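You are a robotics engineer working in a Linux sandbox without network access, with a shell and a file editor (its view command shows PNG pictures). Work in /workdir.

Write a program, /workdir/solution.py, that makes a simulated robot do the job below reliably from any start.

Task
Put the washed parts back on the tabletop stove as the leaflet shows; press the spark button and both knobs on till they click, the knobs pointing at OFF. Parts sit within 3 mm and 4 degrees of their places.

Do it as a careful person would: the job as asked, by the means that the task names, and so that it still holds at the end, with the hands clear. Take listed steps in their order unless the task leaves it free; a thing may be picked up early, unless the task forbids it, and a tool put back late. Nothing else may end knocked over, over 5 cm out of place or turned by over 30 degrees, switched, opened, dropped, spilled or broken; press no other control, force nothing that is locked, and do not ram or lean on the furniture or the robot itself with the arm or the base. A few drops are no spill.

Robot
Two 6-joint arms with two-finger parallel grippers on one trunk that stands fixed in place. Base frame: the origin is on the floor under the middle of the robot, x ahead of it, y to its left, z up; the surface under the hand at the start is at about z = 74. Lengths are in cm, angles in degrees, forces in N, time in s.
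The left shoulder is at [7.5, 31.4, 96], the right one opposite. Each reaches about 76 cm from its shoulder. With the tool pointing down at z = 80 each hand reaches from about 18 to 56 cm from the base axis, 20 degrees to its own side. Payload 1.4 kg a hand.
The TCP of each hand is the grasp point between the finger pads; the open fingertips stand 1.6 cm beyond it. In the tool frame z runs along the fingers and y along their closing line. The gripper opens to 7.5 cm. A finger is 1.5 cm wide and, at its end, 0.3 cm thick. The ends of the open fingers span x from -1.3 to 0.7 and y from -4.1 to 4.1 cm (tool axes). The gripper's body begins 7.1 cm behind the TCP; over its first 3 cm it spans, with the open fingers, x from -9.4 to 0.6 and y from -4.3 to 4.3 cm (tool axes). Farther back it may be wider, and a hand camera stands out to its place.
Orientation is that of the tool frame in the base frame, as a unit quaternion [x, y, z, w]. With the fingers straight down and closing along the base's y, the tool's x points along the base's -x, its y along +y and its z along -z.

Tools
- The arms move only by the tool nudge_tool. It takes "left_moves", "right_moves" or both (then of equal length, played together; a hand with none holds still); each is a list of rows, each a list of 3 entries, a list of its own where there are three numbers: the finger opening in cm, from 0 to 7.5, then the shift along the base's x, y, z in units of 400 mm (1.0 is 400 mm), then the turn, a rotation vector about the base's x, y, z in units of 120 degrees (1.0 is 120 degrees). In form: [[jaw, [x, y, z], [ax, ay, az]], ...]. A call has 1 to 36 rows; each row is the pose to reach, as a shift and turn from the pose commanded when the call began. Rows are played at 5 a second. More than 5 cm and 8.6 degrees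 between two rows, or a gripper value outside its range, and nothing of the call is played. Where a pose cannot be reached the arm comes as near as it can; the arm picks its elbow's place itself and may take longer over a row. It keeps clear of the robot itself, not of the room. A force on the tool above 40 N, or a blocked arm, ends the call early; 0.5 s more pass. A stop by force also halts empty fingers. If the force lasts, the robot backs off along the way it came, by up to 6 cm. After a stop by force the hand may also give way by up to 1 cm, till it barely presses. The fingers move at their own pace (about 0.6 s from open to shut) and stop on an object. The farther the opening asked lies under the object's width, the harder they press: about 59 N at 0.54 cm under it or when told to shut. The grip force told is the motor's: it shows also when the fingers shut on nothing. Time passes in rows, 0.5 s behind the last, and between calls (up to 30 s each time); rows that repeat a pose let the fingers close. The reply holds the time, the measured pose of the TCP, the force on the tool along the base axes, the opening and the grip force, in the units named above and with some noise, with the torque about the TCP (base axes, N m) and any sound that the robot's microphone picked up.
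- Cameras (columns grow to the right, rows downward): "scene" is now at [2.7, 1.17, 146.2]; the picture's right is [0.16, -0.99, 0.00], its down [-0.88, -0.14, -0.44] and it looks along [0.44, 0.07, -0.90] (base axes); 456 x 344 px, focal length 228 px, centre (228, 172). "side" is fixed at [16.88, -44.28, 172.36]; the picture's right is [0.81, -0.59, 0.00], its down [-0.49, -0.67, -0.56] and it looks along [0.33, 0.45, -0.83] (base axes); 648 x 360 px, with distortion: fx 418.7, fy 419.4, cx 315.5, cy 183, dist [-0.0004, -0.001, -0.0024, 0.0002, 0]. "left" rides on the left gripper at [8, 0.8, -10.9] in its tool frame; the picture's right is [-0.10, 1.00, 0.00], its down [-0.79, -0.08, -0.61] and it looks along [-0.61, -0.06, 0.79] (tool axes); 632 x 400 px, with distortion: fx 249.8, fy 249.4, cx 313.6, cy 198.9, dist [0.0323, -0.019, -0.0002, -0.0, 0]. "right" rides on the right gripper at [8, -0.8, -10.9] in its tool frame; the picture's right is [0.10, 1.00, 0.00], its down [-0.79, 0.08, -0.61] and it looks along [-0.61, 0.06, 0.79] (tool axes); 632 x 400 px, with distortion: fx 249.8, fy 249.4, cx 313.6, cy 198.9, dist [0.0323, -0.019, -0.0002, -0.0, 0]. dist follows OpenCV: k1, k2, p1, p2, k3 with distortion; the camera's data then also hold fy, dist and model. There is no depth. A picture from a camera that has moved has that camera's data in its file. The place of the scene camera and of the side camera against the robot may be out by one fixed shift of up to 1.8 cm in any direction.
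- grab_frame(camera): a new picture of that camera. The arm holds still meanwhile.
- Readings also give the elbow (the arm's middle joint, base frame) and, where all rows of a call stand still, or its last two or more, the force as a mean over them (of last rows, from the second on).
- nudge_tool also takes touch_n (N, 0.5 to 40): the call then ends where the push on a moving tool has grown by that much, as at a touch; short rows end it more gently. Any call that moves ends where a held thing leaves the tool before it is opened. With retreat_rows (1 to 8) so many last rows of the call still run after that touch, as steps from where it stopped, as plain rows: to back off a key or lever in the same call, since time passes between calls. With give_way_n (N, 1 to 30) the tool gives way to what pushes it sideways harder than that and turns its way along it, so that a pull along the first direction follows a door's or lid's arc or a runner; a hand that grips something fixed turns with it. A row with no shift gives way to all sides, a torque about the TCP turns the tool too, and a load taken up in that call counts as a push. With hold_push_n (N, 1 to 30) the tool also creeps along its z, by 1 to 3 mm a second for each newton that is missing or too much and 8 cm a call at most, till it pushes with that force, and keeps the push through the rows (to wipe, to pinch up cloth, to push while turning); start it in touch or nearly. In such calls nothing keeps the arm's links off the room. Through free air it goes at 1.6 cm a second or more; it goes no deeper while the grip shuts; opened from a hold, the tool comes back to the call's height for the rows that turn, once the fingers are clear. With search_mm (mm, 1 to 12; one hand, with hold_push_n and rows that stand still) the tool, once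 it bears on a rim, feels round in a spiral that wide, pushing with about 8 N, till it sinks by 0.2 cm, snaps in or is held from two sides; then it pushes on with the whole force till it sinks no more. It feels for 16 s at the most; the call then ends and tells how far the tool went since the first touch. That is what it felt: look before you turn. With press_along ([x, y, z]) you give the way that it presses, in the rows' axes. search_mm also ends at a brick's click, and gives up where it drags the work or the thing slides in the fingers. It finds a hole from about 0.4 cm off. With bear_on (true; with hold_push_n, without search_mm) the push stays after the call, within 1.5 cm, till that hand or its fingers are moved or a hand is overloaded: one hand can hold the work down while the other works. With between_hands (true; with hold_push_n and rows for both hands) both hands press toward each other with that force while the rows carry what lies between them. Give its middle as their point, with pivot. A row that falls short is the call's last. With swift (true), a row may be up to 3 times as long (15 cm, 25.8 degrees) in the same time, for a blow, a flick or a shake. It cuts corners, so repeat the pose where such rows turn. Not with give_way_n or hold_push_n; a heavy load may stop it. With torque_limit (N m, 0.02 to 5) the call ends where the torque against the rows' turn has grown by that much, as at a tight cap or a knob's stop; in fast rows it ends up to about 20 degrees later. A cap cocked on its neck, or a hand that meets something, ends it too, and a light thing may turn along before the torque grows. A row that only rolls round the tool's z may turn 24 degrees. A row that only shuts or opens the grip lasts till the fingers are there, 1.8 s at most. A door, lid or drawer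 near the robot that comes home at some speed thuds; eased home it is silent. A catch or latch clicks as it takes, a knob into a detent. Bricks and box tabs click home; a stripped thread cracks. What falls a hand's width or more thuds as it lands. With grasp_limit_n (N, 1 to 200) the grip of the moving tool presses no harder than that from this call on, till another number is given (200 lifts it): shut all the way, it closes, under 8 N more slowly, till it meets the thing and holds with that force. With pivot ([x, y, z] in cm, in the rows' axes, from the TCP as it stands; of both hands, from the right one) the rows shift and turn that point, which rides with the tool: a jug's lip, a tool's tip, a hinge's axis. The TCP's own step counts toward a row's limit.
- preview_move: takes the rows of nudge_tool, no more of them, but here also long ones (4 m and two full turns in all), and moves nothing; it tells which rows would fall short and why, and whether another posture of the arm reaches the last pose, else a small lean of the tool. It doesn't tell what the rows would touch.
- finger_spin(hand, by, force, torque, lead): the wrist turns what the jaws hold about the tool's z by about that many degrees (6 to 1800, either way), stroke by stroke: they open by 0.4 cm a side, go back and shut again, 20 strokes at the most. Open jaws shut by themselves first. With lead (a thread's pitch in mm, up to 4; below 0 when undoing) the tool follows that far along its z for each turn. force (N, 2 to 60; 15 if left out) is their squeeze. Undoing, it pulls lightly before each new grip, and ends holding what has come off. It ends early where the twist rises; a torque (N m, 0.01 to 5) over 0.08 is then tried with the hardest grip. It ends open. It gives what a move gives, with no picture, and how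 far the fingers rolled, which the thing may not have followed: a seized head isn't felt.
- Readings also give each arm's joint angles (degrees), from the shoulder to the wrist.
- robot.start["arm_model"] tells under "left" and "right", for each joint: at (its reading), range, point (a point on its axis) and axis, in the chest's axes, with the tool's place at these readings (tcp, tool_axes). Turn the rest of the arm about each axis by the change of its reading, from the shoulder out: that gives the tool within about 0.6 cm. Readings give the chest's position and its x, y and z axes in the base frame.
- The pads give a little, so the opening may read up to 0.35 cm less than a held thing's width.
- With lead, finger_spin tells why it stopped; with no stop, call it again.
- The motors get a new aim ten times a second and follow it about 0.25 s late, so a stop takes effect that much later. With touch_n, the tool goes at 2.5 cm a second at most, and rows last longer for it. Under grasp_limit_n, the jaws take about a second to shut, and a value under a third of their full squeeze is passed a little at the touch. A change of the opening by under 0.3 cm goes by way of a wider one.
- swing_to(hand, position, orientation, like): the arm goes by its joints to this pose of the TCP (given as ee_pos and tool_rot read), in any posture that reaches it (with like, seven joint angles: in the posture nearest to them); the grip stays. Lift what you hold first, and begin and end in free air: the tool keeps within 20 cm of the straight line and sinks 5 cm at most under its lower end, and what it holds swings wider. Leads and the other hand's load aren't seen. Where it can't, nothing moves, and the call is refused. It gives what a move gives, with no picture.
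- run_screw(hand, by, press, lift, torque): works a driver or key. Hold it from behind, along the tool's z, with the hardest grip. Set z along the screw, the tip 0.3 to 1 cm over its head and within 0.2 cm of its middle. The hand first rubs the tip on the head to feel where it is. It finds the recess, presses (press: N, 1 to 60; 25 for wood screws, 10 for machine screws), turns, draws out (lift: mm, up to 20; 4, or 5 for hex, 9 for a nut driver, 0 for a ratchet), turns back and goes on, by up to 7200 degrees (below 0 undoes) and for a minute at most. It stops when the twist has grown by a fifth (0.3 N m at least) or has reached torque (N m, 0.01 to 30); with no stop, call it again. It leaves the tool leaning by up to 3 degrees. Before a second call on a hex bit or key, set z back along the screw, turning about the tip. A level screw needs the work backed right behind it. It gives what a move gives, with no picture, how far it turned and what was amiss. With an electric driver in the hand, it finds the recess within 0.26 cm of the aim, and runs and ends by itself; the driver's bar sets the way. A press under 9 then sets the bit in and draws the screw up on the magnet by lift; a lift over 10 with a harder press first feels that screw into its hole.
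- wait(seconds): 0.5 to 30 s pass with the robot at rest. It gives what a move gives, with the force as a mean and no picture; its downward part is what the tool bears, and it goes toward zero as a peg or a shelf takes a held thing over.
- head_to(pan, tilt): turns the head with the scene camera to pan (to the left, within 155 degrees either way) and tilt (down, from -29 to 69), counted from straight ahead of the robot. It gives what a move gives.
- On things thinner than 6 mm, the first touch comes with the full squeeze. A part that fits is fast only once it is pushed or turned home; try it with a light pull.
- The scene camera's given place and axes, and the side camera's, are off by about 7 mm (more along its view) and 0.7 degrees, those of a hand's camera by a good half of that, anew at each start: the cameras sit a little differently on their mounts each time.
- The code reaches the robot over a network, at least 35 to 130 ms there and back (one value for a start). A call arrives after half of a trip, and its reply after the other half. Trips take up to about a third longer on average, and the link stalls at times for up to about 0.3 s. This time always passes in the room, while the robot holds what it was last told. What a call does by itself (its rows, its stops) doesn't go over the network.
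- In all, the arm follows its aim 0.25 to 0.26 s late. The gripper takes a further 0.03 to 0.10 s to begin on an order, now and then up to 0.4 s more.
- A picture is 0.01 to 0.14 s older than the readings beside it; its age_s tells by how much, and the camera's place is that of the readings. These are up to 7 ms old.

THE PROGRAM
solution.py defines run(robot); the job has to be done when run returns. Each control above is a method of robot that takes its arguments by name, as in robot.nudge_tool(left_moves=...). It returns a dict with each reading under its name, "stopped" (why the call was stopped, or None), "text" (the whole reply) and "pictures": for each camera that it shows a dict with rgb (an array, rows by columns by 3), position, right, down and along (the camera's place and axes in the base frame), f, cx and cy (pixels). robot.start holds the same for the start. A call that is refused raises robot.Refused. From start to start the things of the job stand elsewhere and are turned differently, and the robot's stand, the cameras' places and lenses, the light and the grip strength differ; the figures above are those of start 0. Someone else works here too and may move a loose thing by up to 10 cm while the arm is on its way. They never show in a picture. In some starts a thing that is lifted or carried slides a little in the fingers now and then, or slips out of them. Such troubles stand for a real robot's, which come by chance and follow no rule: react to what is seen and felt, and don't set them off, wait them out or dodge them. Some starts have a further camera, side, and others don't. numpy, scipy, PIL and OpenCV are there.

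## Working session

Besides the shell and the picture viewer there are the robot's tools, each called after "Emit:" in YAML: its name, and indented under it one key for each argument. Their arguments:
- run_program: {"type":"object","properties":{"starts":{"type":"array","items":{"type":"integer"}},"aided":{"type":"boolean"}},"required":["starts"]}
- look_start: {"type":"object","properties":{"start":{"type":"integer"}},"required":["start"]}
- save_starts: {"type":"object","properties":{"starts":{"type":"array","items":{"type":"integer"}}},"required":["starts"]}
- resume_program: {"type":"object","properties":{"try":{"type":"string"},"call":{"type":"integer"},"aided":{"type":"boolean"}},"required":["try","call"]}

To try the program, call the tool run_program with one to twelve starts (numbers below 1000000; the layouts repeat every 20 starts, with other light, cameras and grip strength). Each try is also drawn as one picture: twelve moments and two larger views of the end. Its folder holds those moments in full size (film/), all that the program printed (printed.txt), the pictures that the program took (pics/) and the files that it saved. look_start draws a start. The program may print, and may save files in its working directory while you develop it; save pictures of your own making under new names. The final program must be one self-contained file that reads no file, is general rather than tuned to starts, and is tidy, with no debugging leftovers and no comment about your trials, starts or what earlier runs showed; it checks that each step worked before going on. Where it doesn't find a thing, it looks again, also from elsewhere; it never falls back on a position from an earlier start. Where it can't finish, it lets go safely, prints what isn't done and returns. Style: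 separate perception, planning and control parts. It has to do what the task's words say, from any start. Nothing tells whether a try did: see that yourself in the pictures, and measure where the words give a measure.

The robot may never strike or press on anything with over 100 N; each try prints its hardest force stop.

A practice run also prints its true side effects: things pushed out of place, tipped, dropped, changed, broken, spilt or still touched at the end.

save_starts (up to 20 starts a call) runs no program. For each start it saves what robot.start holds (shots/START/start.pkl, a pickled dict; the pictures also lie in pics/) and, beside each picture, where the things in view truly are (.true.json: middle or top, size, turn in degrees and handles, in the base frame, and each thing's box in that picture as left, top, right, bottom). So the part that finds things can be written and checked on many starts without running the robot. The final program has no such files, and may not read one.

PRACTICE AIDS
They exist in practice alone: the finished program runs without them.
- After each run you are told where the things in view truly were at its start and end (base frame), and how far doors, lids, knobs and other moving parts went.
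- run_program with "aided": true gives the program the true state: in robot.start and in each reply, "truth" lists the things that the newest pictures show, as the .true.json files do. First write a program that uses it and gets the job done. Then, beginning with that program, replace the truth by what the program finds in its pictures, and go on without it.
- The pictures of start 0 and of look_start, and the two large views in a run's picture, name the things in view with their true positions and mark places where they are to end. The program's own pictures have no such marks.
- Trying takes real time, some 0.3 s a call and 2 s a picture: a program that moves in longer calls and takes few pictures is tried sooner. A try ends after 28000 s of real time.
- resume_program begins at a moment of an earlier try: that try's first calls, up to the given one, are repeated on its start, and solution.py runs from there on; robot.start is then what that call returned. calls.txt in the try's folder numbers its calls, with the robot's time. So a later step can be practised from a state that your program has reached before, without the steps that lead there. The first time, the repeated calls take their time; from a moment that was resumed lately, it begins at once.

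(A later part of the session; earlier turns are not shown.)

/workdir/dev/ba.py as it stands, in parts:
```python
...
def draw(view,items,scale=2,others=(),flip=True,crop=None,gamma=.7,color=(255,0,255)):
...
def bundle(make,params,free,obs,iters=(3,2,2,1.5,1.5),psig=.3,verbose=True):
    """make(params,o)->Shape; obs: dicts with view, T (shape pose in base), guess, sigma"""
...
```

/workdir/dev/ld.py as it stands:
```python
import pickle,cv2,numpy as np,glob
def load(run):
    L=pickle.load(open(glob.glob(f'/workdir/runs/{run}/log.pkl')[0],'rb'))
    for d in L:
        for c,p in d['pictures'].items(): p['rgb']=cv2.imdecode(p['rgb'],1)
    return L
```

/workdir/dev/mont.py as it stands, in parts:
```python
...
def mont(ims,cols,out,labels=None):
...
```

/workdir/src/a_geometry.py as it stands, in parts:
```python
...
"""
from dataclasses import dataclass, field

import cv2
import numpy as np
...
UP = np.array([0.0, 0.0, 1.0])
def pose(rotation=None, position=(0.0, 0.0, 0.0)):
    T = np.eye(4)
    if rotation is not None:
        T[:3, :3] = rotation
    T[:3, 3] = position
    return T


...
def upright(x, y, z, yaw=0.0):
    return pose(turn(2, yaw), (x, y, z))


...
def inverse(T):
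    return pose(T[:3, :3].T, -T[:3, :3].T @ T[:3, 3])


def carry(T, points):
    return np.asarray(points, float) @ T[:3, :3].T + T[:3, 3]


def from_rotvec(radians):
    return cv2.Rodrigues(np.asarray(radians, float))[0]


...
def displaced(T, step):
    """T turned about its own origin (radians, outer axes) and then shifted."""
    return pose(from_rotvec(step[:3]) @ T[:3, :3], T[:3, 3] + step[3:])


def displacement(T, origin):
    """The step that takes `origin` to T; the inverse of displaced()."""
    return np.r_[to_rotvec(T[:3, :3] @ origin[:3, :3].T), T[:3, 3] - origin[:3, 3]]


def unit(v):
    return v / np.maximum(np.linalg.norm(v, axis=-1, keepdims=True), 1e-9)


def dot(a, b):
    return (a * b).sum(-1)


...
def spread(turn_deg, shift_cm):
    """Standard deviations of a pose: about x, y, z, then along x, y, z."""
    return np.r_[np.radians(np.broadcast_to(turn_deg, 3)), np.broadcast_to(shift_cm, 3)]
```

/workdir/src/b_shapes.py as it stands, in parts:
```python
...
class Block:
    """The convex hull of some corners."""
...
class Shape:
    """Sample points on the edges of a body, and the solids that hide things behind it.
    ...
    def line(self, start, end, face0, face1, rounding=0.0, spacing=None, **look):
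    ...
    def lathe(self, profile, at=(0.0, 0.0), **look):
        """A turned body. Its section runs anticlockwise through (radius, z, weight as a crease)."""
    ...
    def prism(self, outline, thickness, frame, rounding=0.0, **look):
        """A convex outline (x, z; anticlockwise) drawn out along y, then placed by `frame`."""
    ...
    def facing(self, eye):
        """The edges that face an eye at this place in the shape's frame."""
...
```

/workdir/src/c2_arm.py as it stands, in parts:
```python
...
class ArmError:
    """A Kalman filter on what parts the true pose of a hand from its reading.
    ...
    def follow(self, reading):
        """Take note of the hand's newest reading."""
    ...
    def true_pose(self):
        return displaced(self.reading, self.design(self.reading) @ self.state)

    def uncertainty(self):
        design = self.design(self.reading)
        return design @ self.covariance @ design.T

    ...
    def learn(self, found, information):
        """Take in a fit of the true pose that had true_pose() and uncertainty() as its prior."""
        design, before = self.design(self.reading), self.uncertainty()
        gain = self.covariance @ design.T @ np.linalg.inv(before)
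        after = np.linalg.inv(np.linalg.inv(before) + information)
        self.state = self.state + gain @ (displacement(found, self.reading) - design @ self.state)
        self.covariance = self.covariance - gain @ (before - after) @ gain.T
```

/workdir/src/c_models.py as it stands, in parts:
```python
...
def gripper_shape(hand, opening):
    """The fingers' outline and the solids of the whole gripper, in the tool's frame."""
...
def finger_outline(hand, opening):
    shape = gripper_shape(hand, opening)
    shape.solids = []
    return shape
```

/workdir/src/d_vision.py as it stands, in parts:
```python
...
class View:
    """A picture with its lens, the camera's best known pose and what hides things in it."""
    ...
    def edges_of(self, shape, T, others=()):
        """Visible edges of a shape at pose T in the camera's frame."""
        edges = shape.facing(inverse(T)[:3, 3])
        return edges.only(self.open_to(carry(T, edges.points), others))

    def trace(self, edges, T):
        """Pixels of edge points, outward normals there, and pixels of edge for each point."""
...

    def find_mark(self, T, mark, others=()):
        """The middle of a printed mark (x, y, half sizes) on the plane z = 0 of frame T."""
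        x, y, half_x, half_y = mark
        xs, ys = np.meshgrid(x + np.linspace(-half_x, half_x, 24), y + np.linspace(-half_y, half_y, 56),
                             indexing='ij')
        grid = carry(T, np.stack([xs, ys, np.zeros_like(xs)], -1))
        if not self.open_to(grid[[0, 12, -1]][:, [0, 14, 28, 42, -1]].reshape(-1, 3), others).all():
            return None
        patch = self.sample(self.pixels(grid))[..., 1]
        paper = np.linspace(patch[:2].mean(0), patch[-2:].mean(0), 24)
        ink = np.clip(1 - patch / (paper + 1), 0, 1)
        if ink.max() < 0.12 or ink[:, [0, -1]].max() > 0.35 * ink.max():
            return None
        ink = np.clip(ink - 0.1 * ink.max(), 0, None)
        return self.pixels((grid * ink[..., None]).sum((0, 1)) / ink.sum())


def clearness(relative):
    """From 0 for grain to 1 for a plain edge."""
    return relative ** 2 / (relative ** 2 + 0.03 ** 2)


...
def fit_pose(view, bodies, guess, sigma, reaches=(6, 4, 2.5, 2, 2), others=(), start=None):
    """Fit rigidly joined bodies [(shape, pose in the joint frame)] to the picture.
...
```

```bash
cd /workdir && python3 - <<'EOF'
s=open('src/d_vision.py').read()
s=s.replace('''    def find_mark(''','''    @cached_property
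    def edge_map(self):
        """For each pixel: its edge as a doubled angle, scaled by clearness, and the grey slope."""
        smooth = cv2.GaussianBlur(self.rgb, (0, 0), 1.2)
        gx, gy = (cv2.Sobel(smooth, -1, *order) / 8 for order in ((1, 0), (0, 1)))
        grey_x, grey_y = gx.mean(2), gy.mean(2)
        gx, gy = (np.dstack([grey, 1.4 * (g - grey[..., None])]) for g, grey in ((gx, grey_x), (gy, grey_y)))
        doubled = np.dstack([dot(gx, gx) - dot(gy, gy), 2 * dot(gx, gy)])
        relative = np.linalg.norm(doubled, axis=2) ** 0.5 / (smooth.mean(2) + 30)
        return np.dstack([unit(doubled) * clearness(1.3 * relative)[..., None], grey_x, grey_y]).astype(np.float32)

    def agreement(self, pixels, normal, tone):
        """From 0 to 1: how well the picture bears out edges at these pixels (trials x points)."""
        found = cv2.remap(self.edge_map, pixels.astype(np.float32), None, cv2.INTER_NEAREST)
        nx, ny = normal.T.astype(np.float32)
        aligned = np.maximum(found[..., 0] * (nx * nx - ny * ny) + found[..., 1] * (2 * nx * ny), 0)
        return np.where((found[..., 2] * nx + found[..., 3] * ny) * tone > 0, 0.2 * aligned, aligned)

    def find_mark(''')
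s+='''

def outline_of(view, bodies, T, others, count):
    """Some visible edge points of bodies at T: in their joint frame, with normals and tones."""
    to_camera = inverse(view.camera)
    placed = [(shape, to_camera @ T @ local) for shape, local in bodies]
    screens = [(shape, to_camera @ where) for shape, where in others]
    rows = []
    for i, (shape, local) in enumerate(bodies):
        edges = view.edges_of(shape, placed[i][1], placed[:i] + placed[i + 1:] + screens)
        _, normal, extent = view.trace(edges, placed[i][1])
        rows.append((carry(local, edges.points), normal, edges.tone, edges.weight * extent))
    points, normal, tone, weight = (np.concatenate(column) for column in zip(*rows))
    if weight.sum() < 12:
        return None
    chosen = np.searchsorted(np.cumsum(weight), (np.arange(count) + 0.5) / count * weight.sum())
    return points[chosen], normal[chosen], tone[chosen]


def search_pose(view, bodies, guess, sigma, others=(), tries=3):
    """Like fit_pose(), for a guess that may be out by many pixels."""
    covariance = sigma if np.ndim(sigma) == 2 else np.diag(np.asarray(sigma) ** 2)
    outline = outline_of(view, bodies, guess, others, 120)
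    if outline is None:
        return fit_pose(view, bodies, guess, covariance, others=others)
    points, normal, tone = outline
    random = np.random.default_rng(0)
    root, to_camera = np.linalg.cholesky(covariance), inverse(view.camera)

    def rate(draws):
        steps = draws @ root.T
        turns = to_camera[:3, :3] @ Rotation.from_rotvec(steps[:, :3]).as_matrix() @ guess[:3, :3]
        seen = points @ turns.transpose(0, 2, 1) + carry(to_camera, guess[:3, 3] + steps[:, 3:])[:, None]
        pixels = view.pixels(seen.astype(np.float32))
        return view.agreement(pixels, normal, tone).mean(1) - 0.004 * dot(draws, draws), pixels

    draws = 1.3 * random.normal(size=(3000, 6))
    for width in (0.4, 0.15):
        best = draws[np.argsort(-rate(draws)[0])[:30]]
        draws = np.vstack([best, np.repeat(best, 40, 0) + width * random.normal(size=(1200, 6))])
    merit, pixels = rate(draws)
    fits = []
    while len(fits) < tries and merit.max() > 0 and not any(fit.support > 0.85 for fit in fits):
        i = merit.argmax()
        merit[np.linalg.norm(pixels - pixels[i], axis=2).mean(1) < 3] = 0
        fits.append(fit_pose(view, bodies, guess, covariance, (6, 4, 2.5, 2, 2), others,
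                             displaced(guess, root @ draws[i])))
    fits.append(fit_pose(view, bodies, guess, covariance, others=others))
    return max(fits, key=lambda fit: fit.support * min(fit.seen / 30, 1))
'''
open('src/d_vision.py','w').write(s)
s=open('src/a_geometry.py').read()
s=s.replace("from dataclasses import dataclass, field\n","from dataclasses import dataclass\nfrom functools import cached_property, lru_cache\n")
open('src/a_geometry.py','w').write(s)
EOF
cat > dev/pm.py <<'EOF'
"""parameterised models"""
def stove_p(P,o=None):
    s=Shape(tone=-1)
    for sg in(1,-1):
        s.line([sg*13,-18,0],[sg*13,18,0],UP,[sg,0,0],P['rb'],1.0,tone=1,crease=0)
        s.line([-12,sg*19,0],[12,sg*19,0],UP,[0,sg,0],P['rb'],1.0,tone=1,crease=0)
        at=(P['bx'],sg*P['by']); j=P['jL' if sg>0 else 'jS']
        s.lathe([(0,0,0),(3,0,1),(3,P['sh']-.35,0),(2.79,P['sh'],0),(0,P['sh'],0)],at)
        s.lathe([(0,P['sh'],0),(j,P['sh'],1),(j,P['jh']-.37,0),(j-.17,P['jh'],0),(0,P['jh'],0)],at)
        y=sg*P['by']
        s.marks+=[(P['xo'],y+P['yo'],.72,1.9),(P['xt'],y,.6,.9),(P['xh'],y+P['yh'],.9,1.2),(P['xl'],y,.7,1.4)]
    for y in(-P['by'],0,P['by']): s.lathe([(0,0,0),(P['kr'],0,1),(P['kr'],P['kh']-.3,0),(P['kr']-.19,P['kh'],0),(0,P['kh'],0)],(P['kx'],y))
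    s.marks.append((P['xs'],P['ys'],.8,2.5))
    s.solids.append(Block(box((-13,13),(-19,19),(-6.6,0)),-.4))
    return s
SP=dict(rb=.85,bx=3.99,by=9.51,sh=.78,jL=.98,jS=.675,jh=2.05,kx=-8.84,kr=.383,kh=1.21,xo=-5.12,xt=-6.18,xh=-8.81,yh=3.43,xl=-11.875,xs=-11.31,yo=.085,ys=.065)
def pan_p(P,o=None):
    return Shape(spacing=.4).lathe([(P['h'],0,1),(P['R0'],0,1),(P['R'],P['H'],.5),(P['r'],P['H'],.5),(P['rf'],P['f'],0),(P['h'],P['f'],.3)])
def head_p(P,o=None):
    return Shape(spacing=.2).lathe([(0,0,0),(P['R'],0,1),(P['R'],P['b']-P['c'],.3),(P['R']-P['c'],P['b'],.3),(P['rb'],P['b'],.5),(P['rt'],P['H'],.5),(P['h'],P['H'],1),(P['h'],1.7,0),(0,1.7,0)])
def ring_p(P,o=None):
    return Shape(spacing=.2).lathe([(P['h'],0,1),(P['R'],0,1),(P['R'],P['H']-P['c'],0),(P['R']-P['c'],P['H'],0),(P['h'],P['H'],.5)])
def cap_p(P,o=None):
    return Shape(tone=-1,spacing=.2).lathe([(0,0,0),(1,0,0),(1,P['z0'],0),(P['R'],P['z0'],1),(P['R'],P['z1'],0),(P['r2'],P['z2'],0),(1,P['H'],0),(0,P['H'],0)])
def button_p(P,o=None):
    return Shape(spacing=.15).lathe([(0,0,0),(P['R'],0,1),(P['R'],P['H']-P['c'],0),(P['R']-P['c'],P['H'],0),(0,P['H'],0)])
def knob_p(P,o=None):
    s=Shape(tone=-1,spacing=.2).lathe([(0,0,0),(P['R'],0,1),(P['R'],P['b']-P['c'],0),(P['R']-P['cr'],P['b'],0),(0,P['b'],0)])
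    L=P['L'];s.prism([(-L,P['b']-.3),(L,P['b']-.3),(L,P['H']),(-L,P['H'])],P['w'],np.eye(4),P['rd'],crease=0)
    c=[(P['m0'],-P['mw']),(P['m1'],-P['mw']),(P['m1'],P['mw']),(P['m0'],P['mw'])]
    for i in range(4): s.line([*c[i-1],P['H']],[*c[i],P['H']],UP,UP,spacing=.15)
    return s
def support_p(P,o=None):
    s=Shape(tone=-1,spacing=.4).lathe([(P['r'],0,0),(P['R'],0,0),(P['R'],P['b'],0),(P['r'],P['b'],0)])
    for k in range(4):
        F=upright(0,0,0,90*k)
        s.prism([(P['u0'],P['b']-.2),(P['u1'],P['b']-.2),(P['u3'],P['za']+.2),(P['u2'],P['za']+.2)],P['t'],F,crease=0)
        s.prism([(P['a1'],P['za']),(P['ao'],P['za']),(P['ao'],P['H']-P['cz']),(P['ao']-P['cx'],P['H']),(P['a0'],P['H']),(P['a0'],P['zt'])],P['t2'],F,crease=0)
    return s
PM={'drip pan':(pan_p,dict(h=3.15,R0=7.3,R=7.3,H=1.4,r=6.95,rf=6.7,f=.2)),
'large burner head':(head_p,dict(R=2.8,b=1.5,c=.1,rb=1.7,rt=1.55,H=2.2,h=.9)),
'small burner head':(head_p,dict(R=2.15,b=1.5,c=.1,rb=1.15,rt=1.0,H=2.2,h=.65)),
'large flame ring':(ring_p,dict(R=2.9,h=1.75,H=1.3,c=.1)),
'small flame ring':(ring_p,dict(R=2.25,h=1.2,H=1.3,c=.1)),
'large burner cap':(cap_p,dict(R=2.9,z0=.6,z1=1.0,r2=2.6,z2=1.25,H=1.4)),
'small burner cap':(cap_p,dict(R=2.25,z0=.6,z1=1.0,r2=2.0,z2=1.25,H=1.4)),
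'spark button':(button_p,dict(R=1.1,H=2.0,c=.15)),
'stove knob':(knob_p,dict(R=1.9,b=1.1,c=.25,cr=.2,L=1.65,H=2.8,w=1.0,rd=.2,m0=.3,m1=1.55,mw=.15)),
'pan support':(support_p,dict(r=6.1,R=6.75,b=.5,u0=6.1,u1=6.75,u2=6.1,u3=6.75,za=4.2,t=.5,t2=.5,a1=4.2,ao=6.75,H=5.4,cz=.4,cx=.4,a0=3.3,zt=5.0))}
def reading(d,h): return pose(Rotation.from_quat(d[h+'_tool_rot']).as_matrix(),d[h+'_ee_pos'])
def calib(p,hand,w):
    v=View(p);v.camera=CAMERA_MOUNT[hand]; s=finger_outline(hand,w)
    f=search_pose(v,[(s,np.eye(4))],np.eye(4),spread(.3,.4))
    return inverse(f.pose)@CAMERA_MOUNT[hand],f
def localise(v,err,mount,bodies):
    tool=err.true_pose(); v.camera=tool@mount; F=pose(None,tool[:3,3])
    f=search_pose(v,[(s,inverse(F)@T) for s,T in bodies],F,err.uncertainty())
    if f.support>.6 and f.seen>100:
        err.learn(F@inverse(f.pose)@tool,f.information); v.camera=err.true_pose()@mount
    return f,displacement(err.true_pose(),tool)
EOF
cat > dev/p1.py <<'EOF'
exec(open('/workdir/dev/ba.py').read()); exec(open('/workdir/dev/pm.py').read())
import time
S=stove_p(SP); out=[]
for run in('004_start14','002_start0'):
    L=load(run); T=L[0]['truth']; st=[t for t in T if 'tabletop' in t['name']][0]
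    G=upright(st['centre'][0]-.65,st['centre'][1],80.6,st['yaw']+90)
    mount={}
    for h in HANDS:
        c=[(calib(d['pictures'][h],h,7.5),k) for k,d in enumerate(L) if h in d['pictures'] and (d['tag']=='finger' or (d['tag']=='pic' and k in(13,15,19,43,45,47,49)))]
        (mount[h],f),k=max(c,key=lambda x:x[0][1].support); print(run,h,k,f.support,displacement(mount[h],CAMERA_MOUNT[h]))
    err={h:ArmError(h) for h in HANDS}
    for k,d in enumerate(L):
        for h in HANDS:
            if h+'_ee_pos' in d: err[h].follow(reading(d,h))
            if h in d['pictures'] and d['tag'] in('finger','view','pic'):
                v=View(d['pictures'][h]); v.screens=[(gripper_shape(h,7.5),inverse(mount[h]))]
                err[h].follow(v.stated@inverse(CAMERA_MOUNT[h])); sd=np.sqrt(np.diag(err[h].uncertainty()))
                t=time.time(); f,dd=localise(v,err[h],mount[h],[(S,G)])
                print(h,k,'sup %.2f seen %d'%(f.support,f.seen),np.degrees(dd[:3]).round(2),dd[3:].round(2),'sd',np.degrees(sd[:3]).round(2),sd[3:].round(2),'%.2fs'%(time.time()-t))
                v.__dict__.pop('edge_map',0); v.rgb=v.rgb.astype('u1')
                out.append(dict(view=v,run=run,k=k,hand=h,G=G,truth=T,cov=err[h].uncertainty(),sup=f.support,seen=f.seen))
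    for h in HANDS: print(err[h].state.reshape(6,6))
pickle.dump(out,open('dev/pviews.pkl','wb'))
EOF
python3 dev/p1.py
```

```text
004_start14 left 27 0.961425042243788 [-0.004 -0.002  0.001  0.541 -0.304  0.255]
004_start14 right 90 0.9855445003376404 [-0.006 -0.004  0.001  0.35  -0.264  0.066]
left 27 sup 0.99 seen 1025 [0.2  1.13 0.66] [ 0.09  0.17 -0.11] sd [3.1  3.27 3.32] [1.67 1.54 0.85] 0.27s
left 29 sup 0.98 seen 1204 [-0.11  0.02  0.13] [-0.02  0.06 -0.03] sd [0.31 0.19 0.14] [0.12 0.14 0.07] 0.24s
left 31 sup 0.99 seen 971 [ 0.01 -0.2   0.16] [0.11 0.05 0.16] sd [0.19 0.24 0.15] [0.13 0.1  0.17] 0.26s
left 33 sup 0.97 seen 722 [-0.07 -0.   -0.04] [ 0.13 -0.03  0.08] sd [0.2  0.2  0.16] [0.13 0.12 0.11] 0.21s
left 35 sup 0.97 seen 861 [ 0.12  0.17 -0.13] [-0.11 -0.15 -0.06] sd [0.18 0.19 0.15] [0.15 0.11 0.09] 0.23s
left 37 sup 0.99 seen 1263 [ 0.02 -0.22  0.01] [ 0.   -0.01  0.04] sd [0.15 0.16 0.14] [0.08 0.08 0.08] 0.26s
left 39 sup 0.95 seen 178 [-0.19 -0.09  0.11] [-0.01  0.   -0.01] sd [0.21 0.21 0.14] [0.14 0.1  0.13] 0.20s
left 41 sup 0.93 seen 24 [0. 0. 0.] [0. 0. 0.] sd [0.16 0.15 0.13] [0.09 0.09 0.09] 0.19s
left 43 sup 0.00 seen 0 [0. 0. 0.] [0. 0. 0.] sd [0.18 0.16 0.14] [0.1  0.1  0.09] 0.01s
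left 45 sup 0.00 seen 0 [0. 0. 0.] [0. 0. 0.] sd [0.19 0.19 0.14] [0.11 0.1  0.09] 0.01s
left 47 sup 0.97 seen 129 [-0.03 -0.1   0.04] [0.01 0.03 0.02] sd [0.19 0.17 0.14] [0.1  0.09 0.1 ] 0.19s
left 49 sup 0.00 seen 0 [0. 0. 0.] [0. 0. 0.] sd [0.24 0.2  0.14] [0.11 0.11 0.1 ] 0.01s
left 51 sup 0.00 seen 0 [0. 0. 0.] [0. 0. 0.] sd [0.21 0.19 0.14] [0.1  0.1  0.09] 0.01s
left 53 sup 0.00 seen 0 [0. 0. 0.] [0. 0. 0.] sd [0.19 0.16 0.14] [0.1  0.09 0.09] 0.01s
left 55 sup 0.90 seen 414 [ 0.05 -0.04 -0.11] [-0.1  -0.12  0.02] sd [0.15 0.16 0.14] [0.08 0.08 0.08] 0.20s
left 57 sup 0.95 seen 546 [0.03 0.   0.06] [-0.03  0.02 -0.07] sd [0.14 0.13 0.13] [0.06 0.06 0.06] 0.20s
left 59 sup 0.79 seen 112 [0.02 0.   0.  ] [-0.   -0.01 -0.  ] sd [0.15 0.17 0.13] [0.09 0.07 0.07] 0.20s
left 61 sup 0.97 seen 591 [-0.04  0.06 -0.01] [-0.07  0.04 -0.  ] sd [0.16 0.16 0.13] [0.07 0.08 0.07] 0.22s
left 63 sup 0.93 seen 264 [-0.15 -0.04 -0.1 ] [-0.04 -0.1  -0.04] sd [0.16 0.16 0.13] [0.08 0.08 0.07] 0.22s
left 65 sup 0.95 seen 229 [0.1  0.14 0.03] [-0.04  0.05 -0.04] sd [0.11 0.15 0.1 ] [0.05 0.05 0.05] 0.22s
left 67 sup 0.96 seen 678 [ 0.03 -0.12 -0.  ] [-0.04  0.05  0.04] sd [0.15 0.15 0.13] [0.08 0.07 0.07] 0.21s
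left 69 sup 0.96 seen 629 [-0.   -0.06 -0.01] [ 0.02 -0.01  0.01] sd [0.13 0.13 0.12] [0.06 0.06 0.06] 0.22s
left 71 sup 0.96 seen 208 [ 0.02  0.03 -0.12] [-0.01 -0.01 -0.01] sd [0.17 0.15 0.13] [0.07 0.08 0.07] 0.19s
left 73 sup 0.85 seen 279 [0.02 0.07 0.07] [-0.01  0.04 -0.03] sd [0.15 0.14 0.11] [0.06 0.05 0.07] 0.19s
left 75 sup 0.95 seen 515 [ 0.02 -0.04 -0.12] [ 0.07 -0.12  0.04] sd [0.19 0.16 0.14] [0.07 0.08 0.07] 0.20s
left 77 sup 0.95 seen 754 [-0.01 -0.12  0.02] [-0.01 -0.01  0.06] sd [0.16 0.15 0.13] [0.07 0.07 0.07] 0.24s
left 79 sup 0.98 seen 73 [0. 0. 0.] [0. 0. 0.] sd [0.14 0.15 0.12] [0.07 0.07 0.07] 0.21s
left 81 sup 1.00 seen 71 [0. 0. 0.] [0. 0. 0.] sd [0.15 0.16 0.13] [0.07 0.08 0.07] 0.21s
left 83 sup 0.92 seen 404 [ 0.12 -0.12  0.08] [ 0.03  0.03 -0.  ] sd [0.17 0.17 0.14] [0.07 0.09 0.07] 0.25s
left 85 sup 0.91 seen 732 [-0.   -0.03 -0.1 ] [-0.05 -0.05  0.01] sd [0.13 0.14 0.13] [0.07 0.07 0.08] 0.25s
right 90 sup 0.99 seen 1040 [-0.08  1.25  0.47] [ 0.2  -0.32 -0.21] sd [3.19 3.18 3.32] [1.62 1.62 1.  ] 0.25s
right 92 sup 0.98 seen 995 [-0.02  0.02 -0.17] [ 0.03 -0.05  0.05] sd [0.18 0.18 0.13] [0.23 0.1  0.12] 0.25s
right 94 sup 0.99 seen 1371 [0.15 0.1  0.1 ] [-0.03  0.06  0.04] sd [0.21 0.24 0.15] [0.12 0.12 0.08] 0.26s
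right 96 sup 0.99 seen 1086 [-0.05  0.03  0.15] [-0.08  0.05 -0.02] sd [0.25 0.24 0.15] [0.11 0.11 0.08] 0.23s
right 98 sup 0.99 seen 1082 [ 0.09 -0.07 -0.12] [0.08 0.03 0.04] sd [0.17 0.17 0.15] [0.08 0.08 0.08] 0.24s
right 100 sup 0.98 seen 1416 [ 0.01  0.07 -0.11] [ 0.04  0.   -0.03] sd [0.15 0.17 0.13] [0.08 0.1  0.08] 0.26s
right 102 sup 0.99 seen 154 [ 0.08 -0.01  0.01] [0.   0.02 0.06] sd [0.18 0.18 0.13] [0.11 0.09 0.08] 0.23s
right 104 sup 0.98 seen 251 [0.03 0.07 0.02] [-0.02 -0.   -0.03] sd [0.16 0.16 0.14] [0.08 0.08 0.08] 0.24s
right 106 sup 0.94 seen 300 [ 0.08 -0.06 -0.  ] [ 0.15 -0.07  0.01] sd [0.17 0.17 0.14] [0.1  0.09 0.07] 0.20s
right 108 sup 0.98 seen 635 [-0.03 -0.14  0.03] [0.02 0.09 0.09] sd [0.15 0.18 0.14] [0.1  0.07 0.08] 0.22s
right 110 sup 0.98 seen 412 [ 0.08 -0.01 -0.06] [-0.   -0.01  0.01] sd [0.16 0.15 0.13] [0.09 0.08 0.09] 0.21s
right 112 sup 0.99 seen 500 [-0.05  0.06  0.01] [-0.01  0.01  0.03] sd [0.11 0.14 0.11] [0.08 0.08 0.07] 0.24s
right 114 sup 0.98 seen 94 [0. 0. 0.] [0. 0. 0.] sd [0.14 0.16 0.13] [0.08 0.08 0.08] 0.19s
right 116 sup 0.99 seen 334 [ 0.04 -0.   -0.11] [ 0.01 -0.01  0.01] sd [0.14 0.14 0.13] [0.07 0.08 0.07] 0.22s
right 118 sup 0.00 seen 0 [0. 0. 0.] [0. 0. 0.] sd [0.2  0.18 0.13] [0.09 0.1  0.09] 0.01s
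right 120 sup 0.00 seen 0 [0. 0. 0.] [0. 0. 0.] sd [0.19 0.18 0.13] [0.09 0.1  0.09] 0.01s
right 122 sup 0.00 seen 0 [0. 0. 0.] [0. 0. 0.] sd [0.17 0.18 0.14] [0.1  0.08 0.09] 0.01s
right 124 sup 0.00 seen 0 [0. 0. 0.] [0. 0. 0.] sd [0.18 0.18 0.14] [0.1  0.08 0.09] 0.01s
right 126 sup 0.99 seen 555 [ 0.08 -0.18 -0.03] [-0.01  0.02  0.01] sd [0.14 0.15 0.13] [0.08 0.07 0.07] 0.24s
right 128 sup 0.98 seen 152 [-0.05 -0.05  0.  ] [ 0.02 -0.02 -0.01] sd [0.16 0.15 0.13] [0.08 0.08 0.07] 0.23s
right 130 sup 0.98 seen 409 [-0.02  0.02  0.07] [-0.01  0.04  0.02] sd [0.13 0.14 0.13] [0.07 0.07 0.07] 0.24s
right 132 sup 0.99 seen 305 [ 0.01  0.07 -0.03] [ 0.02 -0.   -0.  ] sd [0.14 0.14 0.13] [0.07 0.07 0.07] 0.20s
right 134 sup 0.00 seen 0 [0. 0. 0.] [0. 0. 0.] sd [0.14 0.15 0.13] [0.07 0.07 0.07] 0.01s
right 136 sup 0.99 seen 403 [ 0.   -0.17  0.08] [-0.05  0.01 -0.05] sd [0.15 0.15 0.13] [0.08 0.07 0.07] 0.22s
right 138 sup 0.94 seen 460 [ 0.02 -0.03  0.16] [-0.03  0.05  0.06] sd [0.13 0.15 0.13] [0.07 0.07 0.08] 0.28s
right 140 sup 0.96 seen 390 [ 0.02 -0.03 -0.07] [ 0.02 -0.04 -0.01] sd [0.15 0.14 0.13] [0.07 0.07 0.07] 0.22s
right 142 sup 0.99 seen 122 [-0.   -0.07 -0.06] [ 0.05 -0.04  0.01] sd [0.14 0.14 0.13] [0.07 0.07 0.06] 0.20s
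right 144 sup 0.00 seen 0 [0. 0. 0.] [0. 0. 0.] sd [0.16 0.14 0.13] [0.07 0.07 0.07] 0.01s
right 146 sup 0.65 seen 56 [0. 0. 0.] [0. 0. 0.] sd [0.16 0.14 0.13] [0.07 0.07 0.07] 0.20s
right 148 sup 0.72 seen 115 [0. 0. 0.] [-0.    0.01 -0.  ] sd [0.16 0.15 0.13] [0.07 0.07 0.07] 0.23s
[[ 0.136  0.313 -0.417  0.869 -0.43  -0.733]
 [ 0.001 -0.011 -0.002  0.339  0.14  -0.026]
 [-0.     0.002 -0.     0.03   0.012 -0.252]
 [-0.016 -0.021 -0.002 -0.014 -0.054 -0.034]
 [ 0.     0.007  0.001  0.061  0.065  0.07 ]
 [ 0.    -0.    -0.    -0.005 -0.005  0.001]]
[[-0.317  0.275  0.012  0.515  0.868 -0.807]
 [-0.    -0.01  -0.001  0.352 -0.062  0.13 ]
 [-0.001  0.002  0.     0.018 -0.01  -0.173]
 [-0.061 -0.015 -0.002 -0.008 -0.037 -0.021]
 [ 0.     0.004 -0.001  0.05   0.066  0.07 ]
 [ 0.    -0.    -0.     0.     0.    -0.   ]]Traceback (most recent call last):
  File "/workdir/dev/p1.py", line 10, in <module>
    (mount[h],f),k=max(c,key=lambda x:x[0][1].support); print(run,h,k,f.support,displacement(mount[h],CAMERA_MOUNT[h]))
                   ~~~^^^^^^^^^^^^^^^^^^^^^^^^^^^^^^^^
ValueError: max() iterable argument is empty
```

```bash
cd /workdir && sed -i "s/(d\['tag'\]=='pic' and k in(13,15,19,43,45,47,49))/(d['tag']=='pic' and k<50)/" dev/p1.py && python3 dev/p1.py | tail -42 | cut -c1-110
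cat > dev/p2.py <<'EOF'
exec(open('/workdir/dev/ba.py').read()); exec(open('/workdir/dev/pm.py').read())
V=pickle.load(open('dev/pviews.pkl','rb')); S=stove_p(SP)
for o in V: o['view'].rgb=o['view'].rgb.astype('f4')
FREE={'drip pan':'h R0 R H r','large burner head':'R b rb rt H h','small burner head':'R b rb rt H h','large flame ring':'R h H c','small flame ring':'R h H c',
'large burner cap':'R z0 z1 r2 z2','small burner cap':'R z0 z1 r2 z2','spark button':'R H c','stove knob':'R b L H w m0 m1 mw rd','pan support':'r R b u0 u1 u2 u3 za t t2 a1 ao H cz cx a0 zt'}
res={}
for name in (sys.argv[1:] or PM):
    mk,P=PM[name]; s=mk(P); obs=[]
    for o in V:
        if o['run']=='002_start0' and (o['sup']<.6 and o['k']<12): continue
        for t in o['truth']:
            if t['name']!=name or t['tilt']>0: continue
            c=t['centre']; T=upright(c[0],c[1],t['foot_top_z'][0],t['yaw']+90+(45 if 'support' in name else 0))
            v=o['view']; 
            if np.linalg.norm(v.camera[:3,3]-c)>30: continue
            e=v.edges_of(s,inverse(v.camera)@T,[(S,inverse(v.camera)@o['G'])]); full=s.facing(carry(inverse(T),v.camera[:3,3]))
            if len(e.points)<.6*len(full.points): continue
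            sig=spread((.25,.25,2 if name in('stove knob','pan support') else .2),(.15,.15,.07))
            f=search_pose(v,[(s,np.eye(4))],T,spread((.25,.25,np.degrees(sig[2])),(.25,.25,.07)),[(S,o['G'])]); v.__dict__.pop('edge_map',0)
            obs.append(dict(view=v,T=f.pose,guess=T,sigma=sig,others=[(S,o['G'])],sup=f.support,id=(o['run'][:3],o['k'])))
    print(name,len(obs),[round(o['sup'],2) for o in obs])
    P=bundle(mk,P,FREE[name].split(),obs,iters=(4,3,3,2,2,2,1.5,1.5),verbose=False); s=mk(P); res[name]=P
    print('  med',np.round([o['med'] for o in obs],2)); print('  mean offset',np.mean([displacement(o['T'],o['guess']) for o in obs],0),'sd',np.std([displacement(o['T'],o['guess']) for o in obs],0))
    obs.sort(key=lambda o:np.linalg.norm(o['view'].camera[:3,3]-o['T'][:3,3]))
    big='pan' in name; h=130 if big else 62 if 'large' in name else 50 if 'button' not in name else 30
    ims=[cv2.resize(draw(o['view'],[(s,o['T'])],250/h,o['others'],crop=(carry(o['T'],[0,0,P['H']/2]),h)),(400,400),interpolation=cv2.INTER_AREA) for o in obs[:8]]
    mont(ims,4,'v/pm_%s.png'%name.replace(' ','_'))
pickle.dump(res,open('dev/pm_%d.pkl'%len(res),'wb'))
EOF
time python3 dev/p2.py
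```

```text
 [-0.061 -0.015 -0.002 -0.008 -0.037 -0.021]
 [ 0.     0.004 -0.001  0.05   0.066  0.07 ]
 [ 0.    -0.    -0.     0.     0.    -0.   ]]
002_start0 left 30 0.9920671905072395 [-0.003 -0.004  0.001  0.339  0.488  0.416]
002_start0 right 47 0.9731323682892992 [-0.004 -0.007 -0.    -0.297 -0.222 -0.208]
left 4 sup 0.00 seen 0 [0. 0. 0.] [0. 0. 0.] sd [3.03 3.38 3.32] [1.25 1.95 1.94] 0.01s
left 6 sup 0.00 seen 0 [0. 0. 0.] [0. 0. 0.] sd [3.03 3.37 3.32] [1.34 1.89 1.84] 0.01s
left 8 sup 0.00 seen 0 [0. 0. 0.] [0. 0. 0.] sd [3.04 3.35 3.32] [1.51 1.82 1.63] 0.01s
left 10 sup 0.95 seen 647 [0.05 0.72 0.43] [ 0.05  0.05 -0.31] sd [3.03 3.33 3.32] [1.72 1.63 1.14] 0.20s
left 12 sup 0.96 seen 995 [ 0.13  0.05 -0.11] [-0.01 -0.07  0.03] sd [0.51 0.3  0.23] [0.15 0.13 0.1 ] 0.21s
left 14 sup 0.96 seen 1168 [0.07 0.1  0.06] [-0.07  0.06  0.06] sd [0.11 0.14 0.11] [0.1  0.09 0.09] 0.25s
left 16 sup 0.98 seen 1042 [ 0.15 -0.16  0.14] [-0.    0.02  0.08] sd [0.16 0.17 0.16] [0.08 0.06 0.1 ] 0.22s
left 18 sup 0.99 seen 1105 [ 0.17 -0.04 -0.2 ] [-0.04 -0.05 -0.04] sd [0.16 0.17 0.14] [0.08 0.07 0.08] 0.25s
left 20 sup 0.96 seen 566 [-0.28 -0.1   0.3 ] [-0.05  0.1   0.08] sd [0.17 0.17 0.14] [0.09 0.08 0.09] 0.21s
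left 22 sup 0.99 seen 339 [-0.11 -0.03  0.05] [-0.   -0.   -0.03] sd [0.13 0.13 0.11] [0.07 0.06 0.06] 0.21s
left 24 sup 0.99 seen 383 [-0.05  0.08 -0.03] [-0.04 -0.11  0.  ] sd [0.14 0.13 0.12] [0.06 0.06 0.07] 0.20s
left 26 sup 0.98 seen 88 [0. 0. 0.] [0. 0. 0.] sd [0.13 0.12 0.13] [0.06 0.06 0.06] 0.19s
left 28 sup 0.98 seen 8 [0. 0. 0.] [0. 0. 0.] sd [0.15 0.15 0.14] [0.07 0.08 0.09] 0.19s
left 30 sup 0.00 seen 0 [0. 0. 0.] [0. 0. 0.] sd [0.17 0.16 0.14] [0.1  0.08 0.11] 0.01s
left 32 sup 0.98 seen 8 [0. 0. 0.] [0. 0. 0.] sd [0.18 0.16 0.15] [0.1  0.08 0.1 ] 0.19s
left 34 sup 0.99 seen 629 [-0.28 -0.18 -0.07] [-0.05 -0.08  0.  ] sd [0.2  0.19 0.15] [0.09 0.11 0.1 ] 0.24s
right 38 sup 0.00 seen 0 [0. 0. 0.] [0. 0. 0.] sd [3.08 3.33 3.32] [1.32 1.86 1.94] 0.01s
right 40 sup 0.00 seen 0 [0. 0. 0.] [0. 0. 0.] sd [3.09 3.33 3.32] [1.37 1.85 1.9 ] 0.01s
right 42 sup 0.00 seen 0 [0. 0. 0.] [0. 0. 0.] sd [3.09 3.3  3.32] [1.53 1.8  1.67] 0.01s
right 44 sup 0.93 seen 941 [ 2.62 -1.61  2.35] [-0.36  0.47  0.08] sd [3.17 3.21 3.32] [1.65 1.68 1.24] 0.23s
right 47 sup 0.98 seen 124 [ 0.03 -0.04 -0.03] [ 0.23 -0.    0.06] sd [0.21 0.24 0.17] [0.49 0.12 0.16] 0.19s
right 49 sup 0.00 seen 0 [0. 0. 0.] [0. 0. 0.] sd [0.19 0.24 0.17] [0.2  0.23 0.13] 0.01s
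right 51 sup 0.00 seen 0 [0. 0. 0.] [0. 0. 0.] sd [0.21 0.3  0.17] [0.4  0.19 0.2 ] 0.01s
right 53 sup 0.98 seen 91 [0. 0. 0.] [0. 0. 0.] sd [0.25 0.32 0.18] [0.36 0.15 0.19] 0.20s
right 56 sup 0.99 seen 312 [ 0.19 -0.03 -0.11] [-0.32  0.23  0.27] sd [0.36 0.32 0.22] [0.28 0.29 0.18] 0.21s
[[ 0.045  0.82   0.391  0.055  0.238 -0.41 ]
 [-0.001 -0.016 -0.001  0.328 -0.091  0.521]
 [ 0.     0.    -0.     0.026  0.004 -0.212]
 [-0.105 -0.037  0.001 -0.001 -0.045 -0.033]
 [ 0.     0.    -0.001  0.038  0.056  0.07 ]
 [-0.002 -0.001 -0.001 -0.023 -0.023  0.017]]
[[ 0.053  0.391 -0.23  -3.263  2.236 -1.626]
 [-0.004 -0.01  -0.003 -1.071 -0.749  0.178]
 [-0.     0.002 -0.     0.067 -0.003 -0.209]
 [-0.083 -0.026 -0.007  0.002 -0.05  -0.012]
 [ 0.     0.003  0.     0.054  0.052  0.07 ]
 [-0.001 -0.     0.    -0.012  0.012  0.022]]
drip pan 17 [0.77, 0.85, 0.77, 0.8, 0.84, 0.81, 0.8, 0.75, 0.88, 0.83, 0.81, 0.79, 0.78, 0.81, 0.82, 0.79, 0.8]
h=3.098, R0=7.170, R=7.224, H=1.345, r=6.919
 sd [0.004 0.008 0.007 0.004 0.007]
  med [0.19 0.16 0.18 0.16 0.2  0.15 0.16 0.18 0.14 0.14 0.12 0.13 0.11 0.12 0.12 0.16 0.16]
  mean offset [-0.    -0.    -0.     0.083  0.027  0.028] sd [0.002 0.001 0.    0.094 0.133 0.026]
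large burner head 13 [0.71, 0.64, 0.75, 0.73, 0.76, 0.68, 0.69, 0.75, 0.81, 0.75, 0.8, 0.74, 0.71]
R=2.816, b=1.500, rb=1.734, rt=1.731, H=2.101, h=0.978
 sd [0.005 0.3   0.01  0.005 0.006 0.005]
  med [0.18 0.13 0.26 0.22 0.18 0.2  0.18 0.25 0.19 0.15 0.16 0.13 0.14]
  mean offset [-0.    -0.    -0.     0.098  0.063  0.026] sd [0.001 0.001 0.    0.101 0.034 0.028]
small burner head 0 []
R=2.150, b=1.500, rb=1.150, rt=1.000, H=2.200, h=0.650
 sd [0.3 0.3 0.3 0.3 0.3 0.3]
  med []
  mean offset nan sd nan
numpy/_core/fromnumeric.py:3860: RuntimeWarning: Mean of empty slice.
  return _methods._mean(a, axis=axis, dtype=dtype,
numpy/_core/_methods.py:144: RuntimeWarning: invalid value encountered in scalar divide
  ret = ret.dtype.type(ret / rcount)
numpy/_core/_methods.py:222: RuntimeWarning: Degrees of freedom <= 0 for slice
  ret = _var(a, axis=axis, dtype=dtype, out=out, ddof=ddof,
numpy/_core/_methods.py:180: RuntimeWarning: invalid value encountered in divide
  arrmean = um.true_divide(arrmean, div, out=arrmean,
numpy/_core/_methods.py:214: RuntimeWarning: invalid value encountered in scalar divide
  ret = ret.dtype.type(ret / rcount)
Traceback (most recent call last):
  File "/workdir/dev/p2.py", line 27, in <module>
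    mont(ims,4,'v/pm_%s.png'%name.replace(' ','_'))
    ~~~~^^^^^^^^^^^^^^^^^^^^^^^^^^^^^^^^^^^^^^^^^^^
  File "/workdir/dev/mont.py", line 3, in mont
    h=max(i.shape[0] for i in ims);w=max(i.shape[1] for i in ims)
ValueError: max() iterable argument is empty

real	0m11.674s
user	0m9.296s
sys	0m2.724s
```

```bash
cd /workdir && python3 - <<'EOF'
s=open('dev/p2.py').read()
s=s.replace("if t['name']!=name or t['tilt']>0: continue","if t['name']!=name or (t['tilt']>0 and 'small burner head' not in name): continue")
s=s.replace("            f=search_pose(v,[(s,np.eye(4))],T,spread((.25,.25,np.degrees(sig[2])),(.25,.25,.07))","            if t['tilt']: sig[:2]=.2; T[2,3]=c[2]-1.1; sig[3:5]=.3\n            f=search_pose(v,[(s,np.eye(4))],T,spread(np.degrees(sig[:3]),(.25,.25,.07))")
open('dev/p2.py','w').write(s)
s=open('dev/pm.py').read()
s=s.replace("R=2.8,b=1.5,c=.1,rb=1.7,rt=1.55,H=2.2,h=.9","R=2.8,b=1.45,c=.1,rb=1.73,rt=1.6,H=2.17,h=.98").replace("R=2.15,b=1.5,c=.1,rb=1.15,rt=1.0,H=2.2,h=.65","R=2.15,b=1.45,c=.1,rb=1.15,rt=1.05,H=2.17,h=.68")
open('dev/pm.py','w').write(s)
EOF
time python3 dev/p2.py; python3 - <<'EOF'
import cv2,numpy as np
g=lambda *n:np.vstack([cv2.imread(f'/workdir/v/pm_{x}.png')[:k] for x,k in n])
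cv2.imwrite('/workdir/v/a.png',g(('drip_pan',400),('large_burner_head',800),('large_flame_ring',400)))
cv2.imwrite('/workdir/v/b.png',g(('large_burner_cap',400),('stove_knob',400),('spark_button',400),('pan_support',400)))
EOF
```

```text
drip pan 17 [0.77, 0.85, 0.77, 0.8, 0.84, 0.81, 0.8, 0.75, 0.88, 0.83, 0.81, 0.79, 0.78, 0.81, 0.82, 0.79, 0.8]
h=3.098, R0=7.170, R=7.224, H=1.345, r=6.919
 sd [0.004 0.008 0.007 0.004 0.007]
  med [0.19 0.16 0.18 0.16 0.2  0.15 0.16 0.18 0.14 0.14 0.12 0.13 0.11 0.12 0.12 0.16 0.16]
  mean offset [-0.    -0.    -0.     0.083  0.027  0.028] sd [0.002 0.001 0.    0.094 0.133 0.026]
large burner head 13 [0.76, 0.67, 0.78, 0.76, 0.79, 0.72, 0.71, 0.78, 0.84, 0.78, 0.83, 0.77, 0.7]
R=2.814, b=1.505, rb=1.805, rt=1.729, H=2.106, h=0.978
 sd [0.005 0.01  0.009 0.005 0.01  0.005]
  med [0.21 0.14 0.26 0.22 0.19 0.22 0.21 0.26 0.24 0.14 0.16 0.14 0.14]
  mean offset [-0.    -0.001 -0.     0.096  0.063  0.023] sd [0.    0.001 0.    0.099 0.033 0.028]
small burner head 4 [0.79, 0.76, 0.79, 0.28]
R=2.165, b=1.432, rb=1.122, rt=1.052, H=2.158, h=0.668
 sd [0.011 0.022 0.02  0.013 0.022 0.011]
  med [0.3  0.29 0.36 0.61]
  mean offset [ 0.006  0.115 -0.    -0.057  0.077  0.001] sd [0.036 0.046 0.    0.175 0.117 0.019]
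large flame ring 11 [0.63, 0.69, 0.66, 0.67, 0.76, 0.61, 0.76, 0.72, 0.64, 0.61, 0.69]
R=2.881, h=1.956, H=1.248, c=0.029
 sd [0.006 0.005 0.01  0.013]
  med [0.1  0.07 0.11 0.11 0.11 0.09 0.09 0.08 0.1  0.16 0.12]
  mean offset [-0.     0.    -0.     0.053 -0.049  0.004] sd [0.    0.    0.    0.026 0.037 0.024]
small flame ring 16 [0.78, 0.81, 0.78, 0.7, 0.73, 0.77, 0.82, 0.82, 0.84, 0.89, 0.83, 0.86, 0.89, 0.85, 0.62, 0.87]
R=2.235, h=1.305, H=1.236, c=0.042
 sd [0.005 0.004 0.012 0.013]
  med [0.11 0.18 0.09 0.13 0.15 0.1  0.07 0.09 0.1  0.12 0.11 0.09 0.1  0.11 0.14 0.11]
  mean offset [ 0.     0.    -0.     0.027  0.048  0.004] sd [0.    0.001 0.    0.096 0.026 0.021]
large burner cap 16 [0.75, 0.79, 0.94, 0.98, 0.97, 0.98, 0.91, 0.93, 0.99, 0.63, 0.94, 0.75, 0.98, 0.88, 0.89, 0.78]
R=2.917, z0=0.600, z1=1.000, r2=2.880, z2=1.153
 sd [0.005 0.3   0.3   0.013 0.022]
  med [0.1  0.1  0.07 0.1  0.07 0.07 0.11 0.14 0.08 0.12 0.12 0.15 0.1  0.12 0.14 0.08]
  mean offset [-0.     0.    -0.    -0.004  0.043  0.002] sd [0.001 0.    0.    0.08  0.034 0.024]
small burner cap 15 [0.99, 0.98, 0.99, 0.83, 0.99, 0.99, 0.95, 0.98, 0.98, 0.95, 0.97, 0.99, 0.95, 0.99, 0.99]
R=2.243, z0=0.600, z1=1.000, r2=2.232, z2=1.175
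 sd [0.007 0.3   0.3   0.01  0.024]
  med [0.04 0.05 0.05 0.08 0.06 0.04 0.06 0.06 0.07 0.09 0.06 0.06 0.06 0.08 0.17]
  mean offset [-0.     0.     0.     0.061 -0.021  0.003] sd [0.    0.    0.    0.092 0.045 0.025]
spark button 19 [0.94, 0.89, 0.81, 0.87, 0.85, 0.83, 0.71, 0.84, 0.73, 0.89, 0.9, 0.81, 0.92, 0.92, 0.8, 0.86, 0.67, 0.76, 0.98]
R=1.071, H=1.933, c=0.196
 sd [0.004 0.081 0.087]
  med [0.1  0.09 0.07 0.08 0.07 0.08 0.15 0.11 0.09 0.07 0.06 0.08 0.07 0.06 0.09 0.08 0.11 0.19 0.08]
  mean offset [ 0.    -0.    -0.     0.067 -0.05   0.009] sd [0.    0.    0.    0.075 0.044 0.009]
stove knob 20 [0.8, 0.87, 0.88, 0.81, 0.82, 0.85, 0.89, 0.84, 0.86, 0.85, 0.94, 0.97, 0.86, 0.92, 0.92, 0.88, 0.85, 0.72, 0.79, 0.86]
R=1.888, b=1.314, L=1.667, H=2.763, w=1.144, m0=0.193, m1=1.574, mw=0.175, rd=0.342
 sd [0.006 0.024 0.009 0.017 0.012 0.012 0.014 0.004 0.026]
  med [0.15 0.11 0.13 0.16 0.17 0.14 0.12 0.18 0.15 0.09 0.07 0.09 0.13 0.17 0.16 0.11 0.19 0.17 0.24 0.13]
  mean offset [-0.    -0.    -0.002  0.009  0.009 -0.001] sd [0.    0.    0.006 0.046 0.061 0.012]
pan support 20 [0.81, 0.76, 0.76, 0.82, 0.76, 0.8, 0.77, 0.76, 0.85, 0.71, 0.78, 0.79, 0.81, 0.76, 0.76, 0.83, 0.79, 0.81, 0.65, 0.7]
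r=5.998, R=6.752, b=0.501, u0=6.057, u1=6.678, u2=5.839, u3=6.684, za=4.009, t=0.518, t2=0.545, a1=4.030, ao=6.686, H=5.313, cz=0.285, cx=0.260, a0=3.347, zt=4.672
 sd [0.005 0.006 0.006 0.01  0.01  0.009 0.008 0.007 0.006 0.004 0.016 0.007 0.007 0.022 0.02  0.006 0.016]
  med [0.14 0.14 0.13 0.11 0.13 0.15 0.14 0.11 0.12 0.12 0.09 0.11 0.09 0.07 0.09 0.1  0.11 0.09 0.11 0.13]
  mean offset [ 0.     0.    -0.003  0.027  0.006  0.015] sd [0.002 0.002 0.006 0.073 0.132 0.035]
real	0m53.919s
user	0m44.039s
sys	0m10.920s
```

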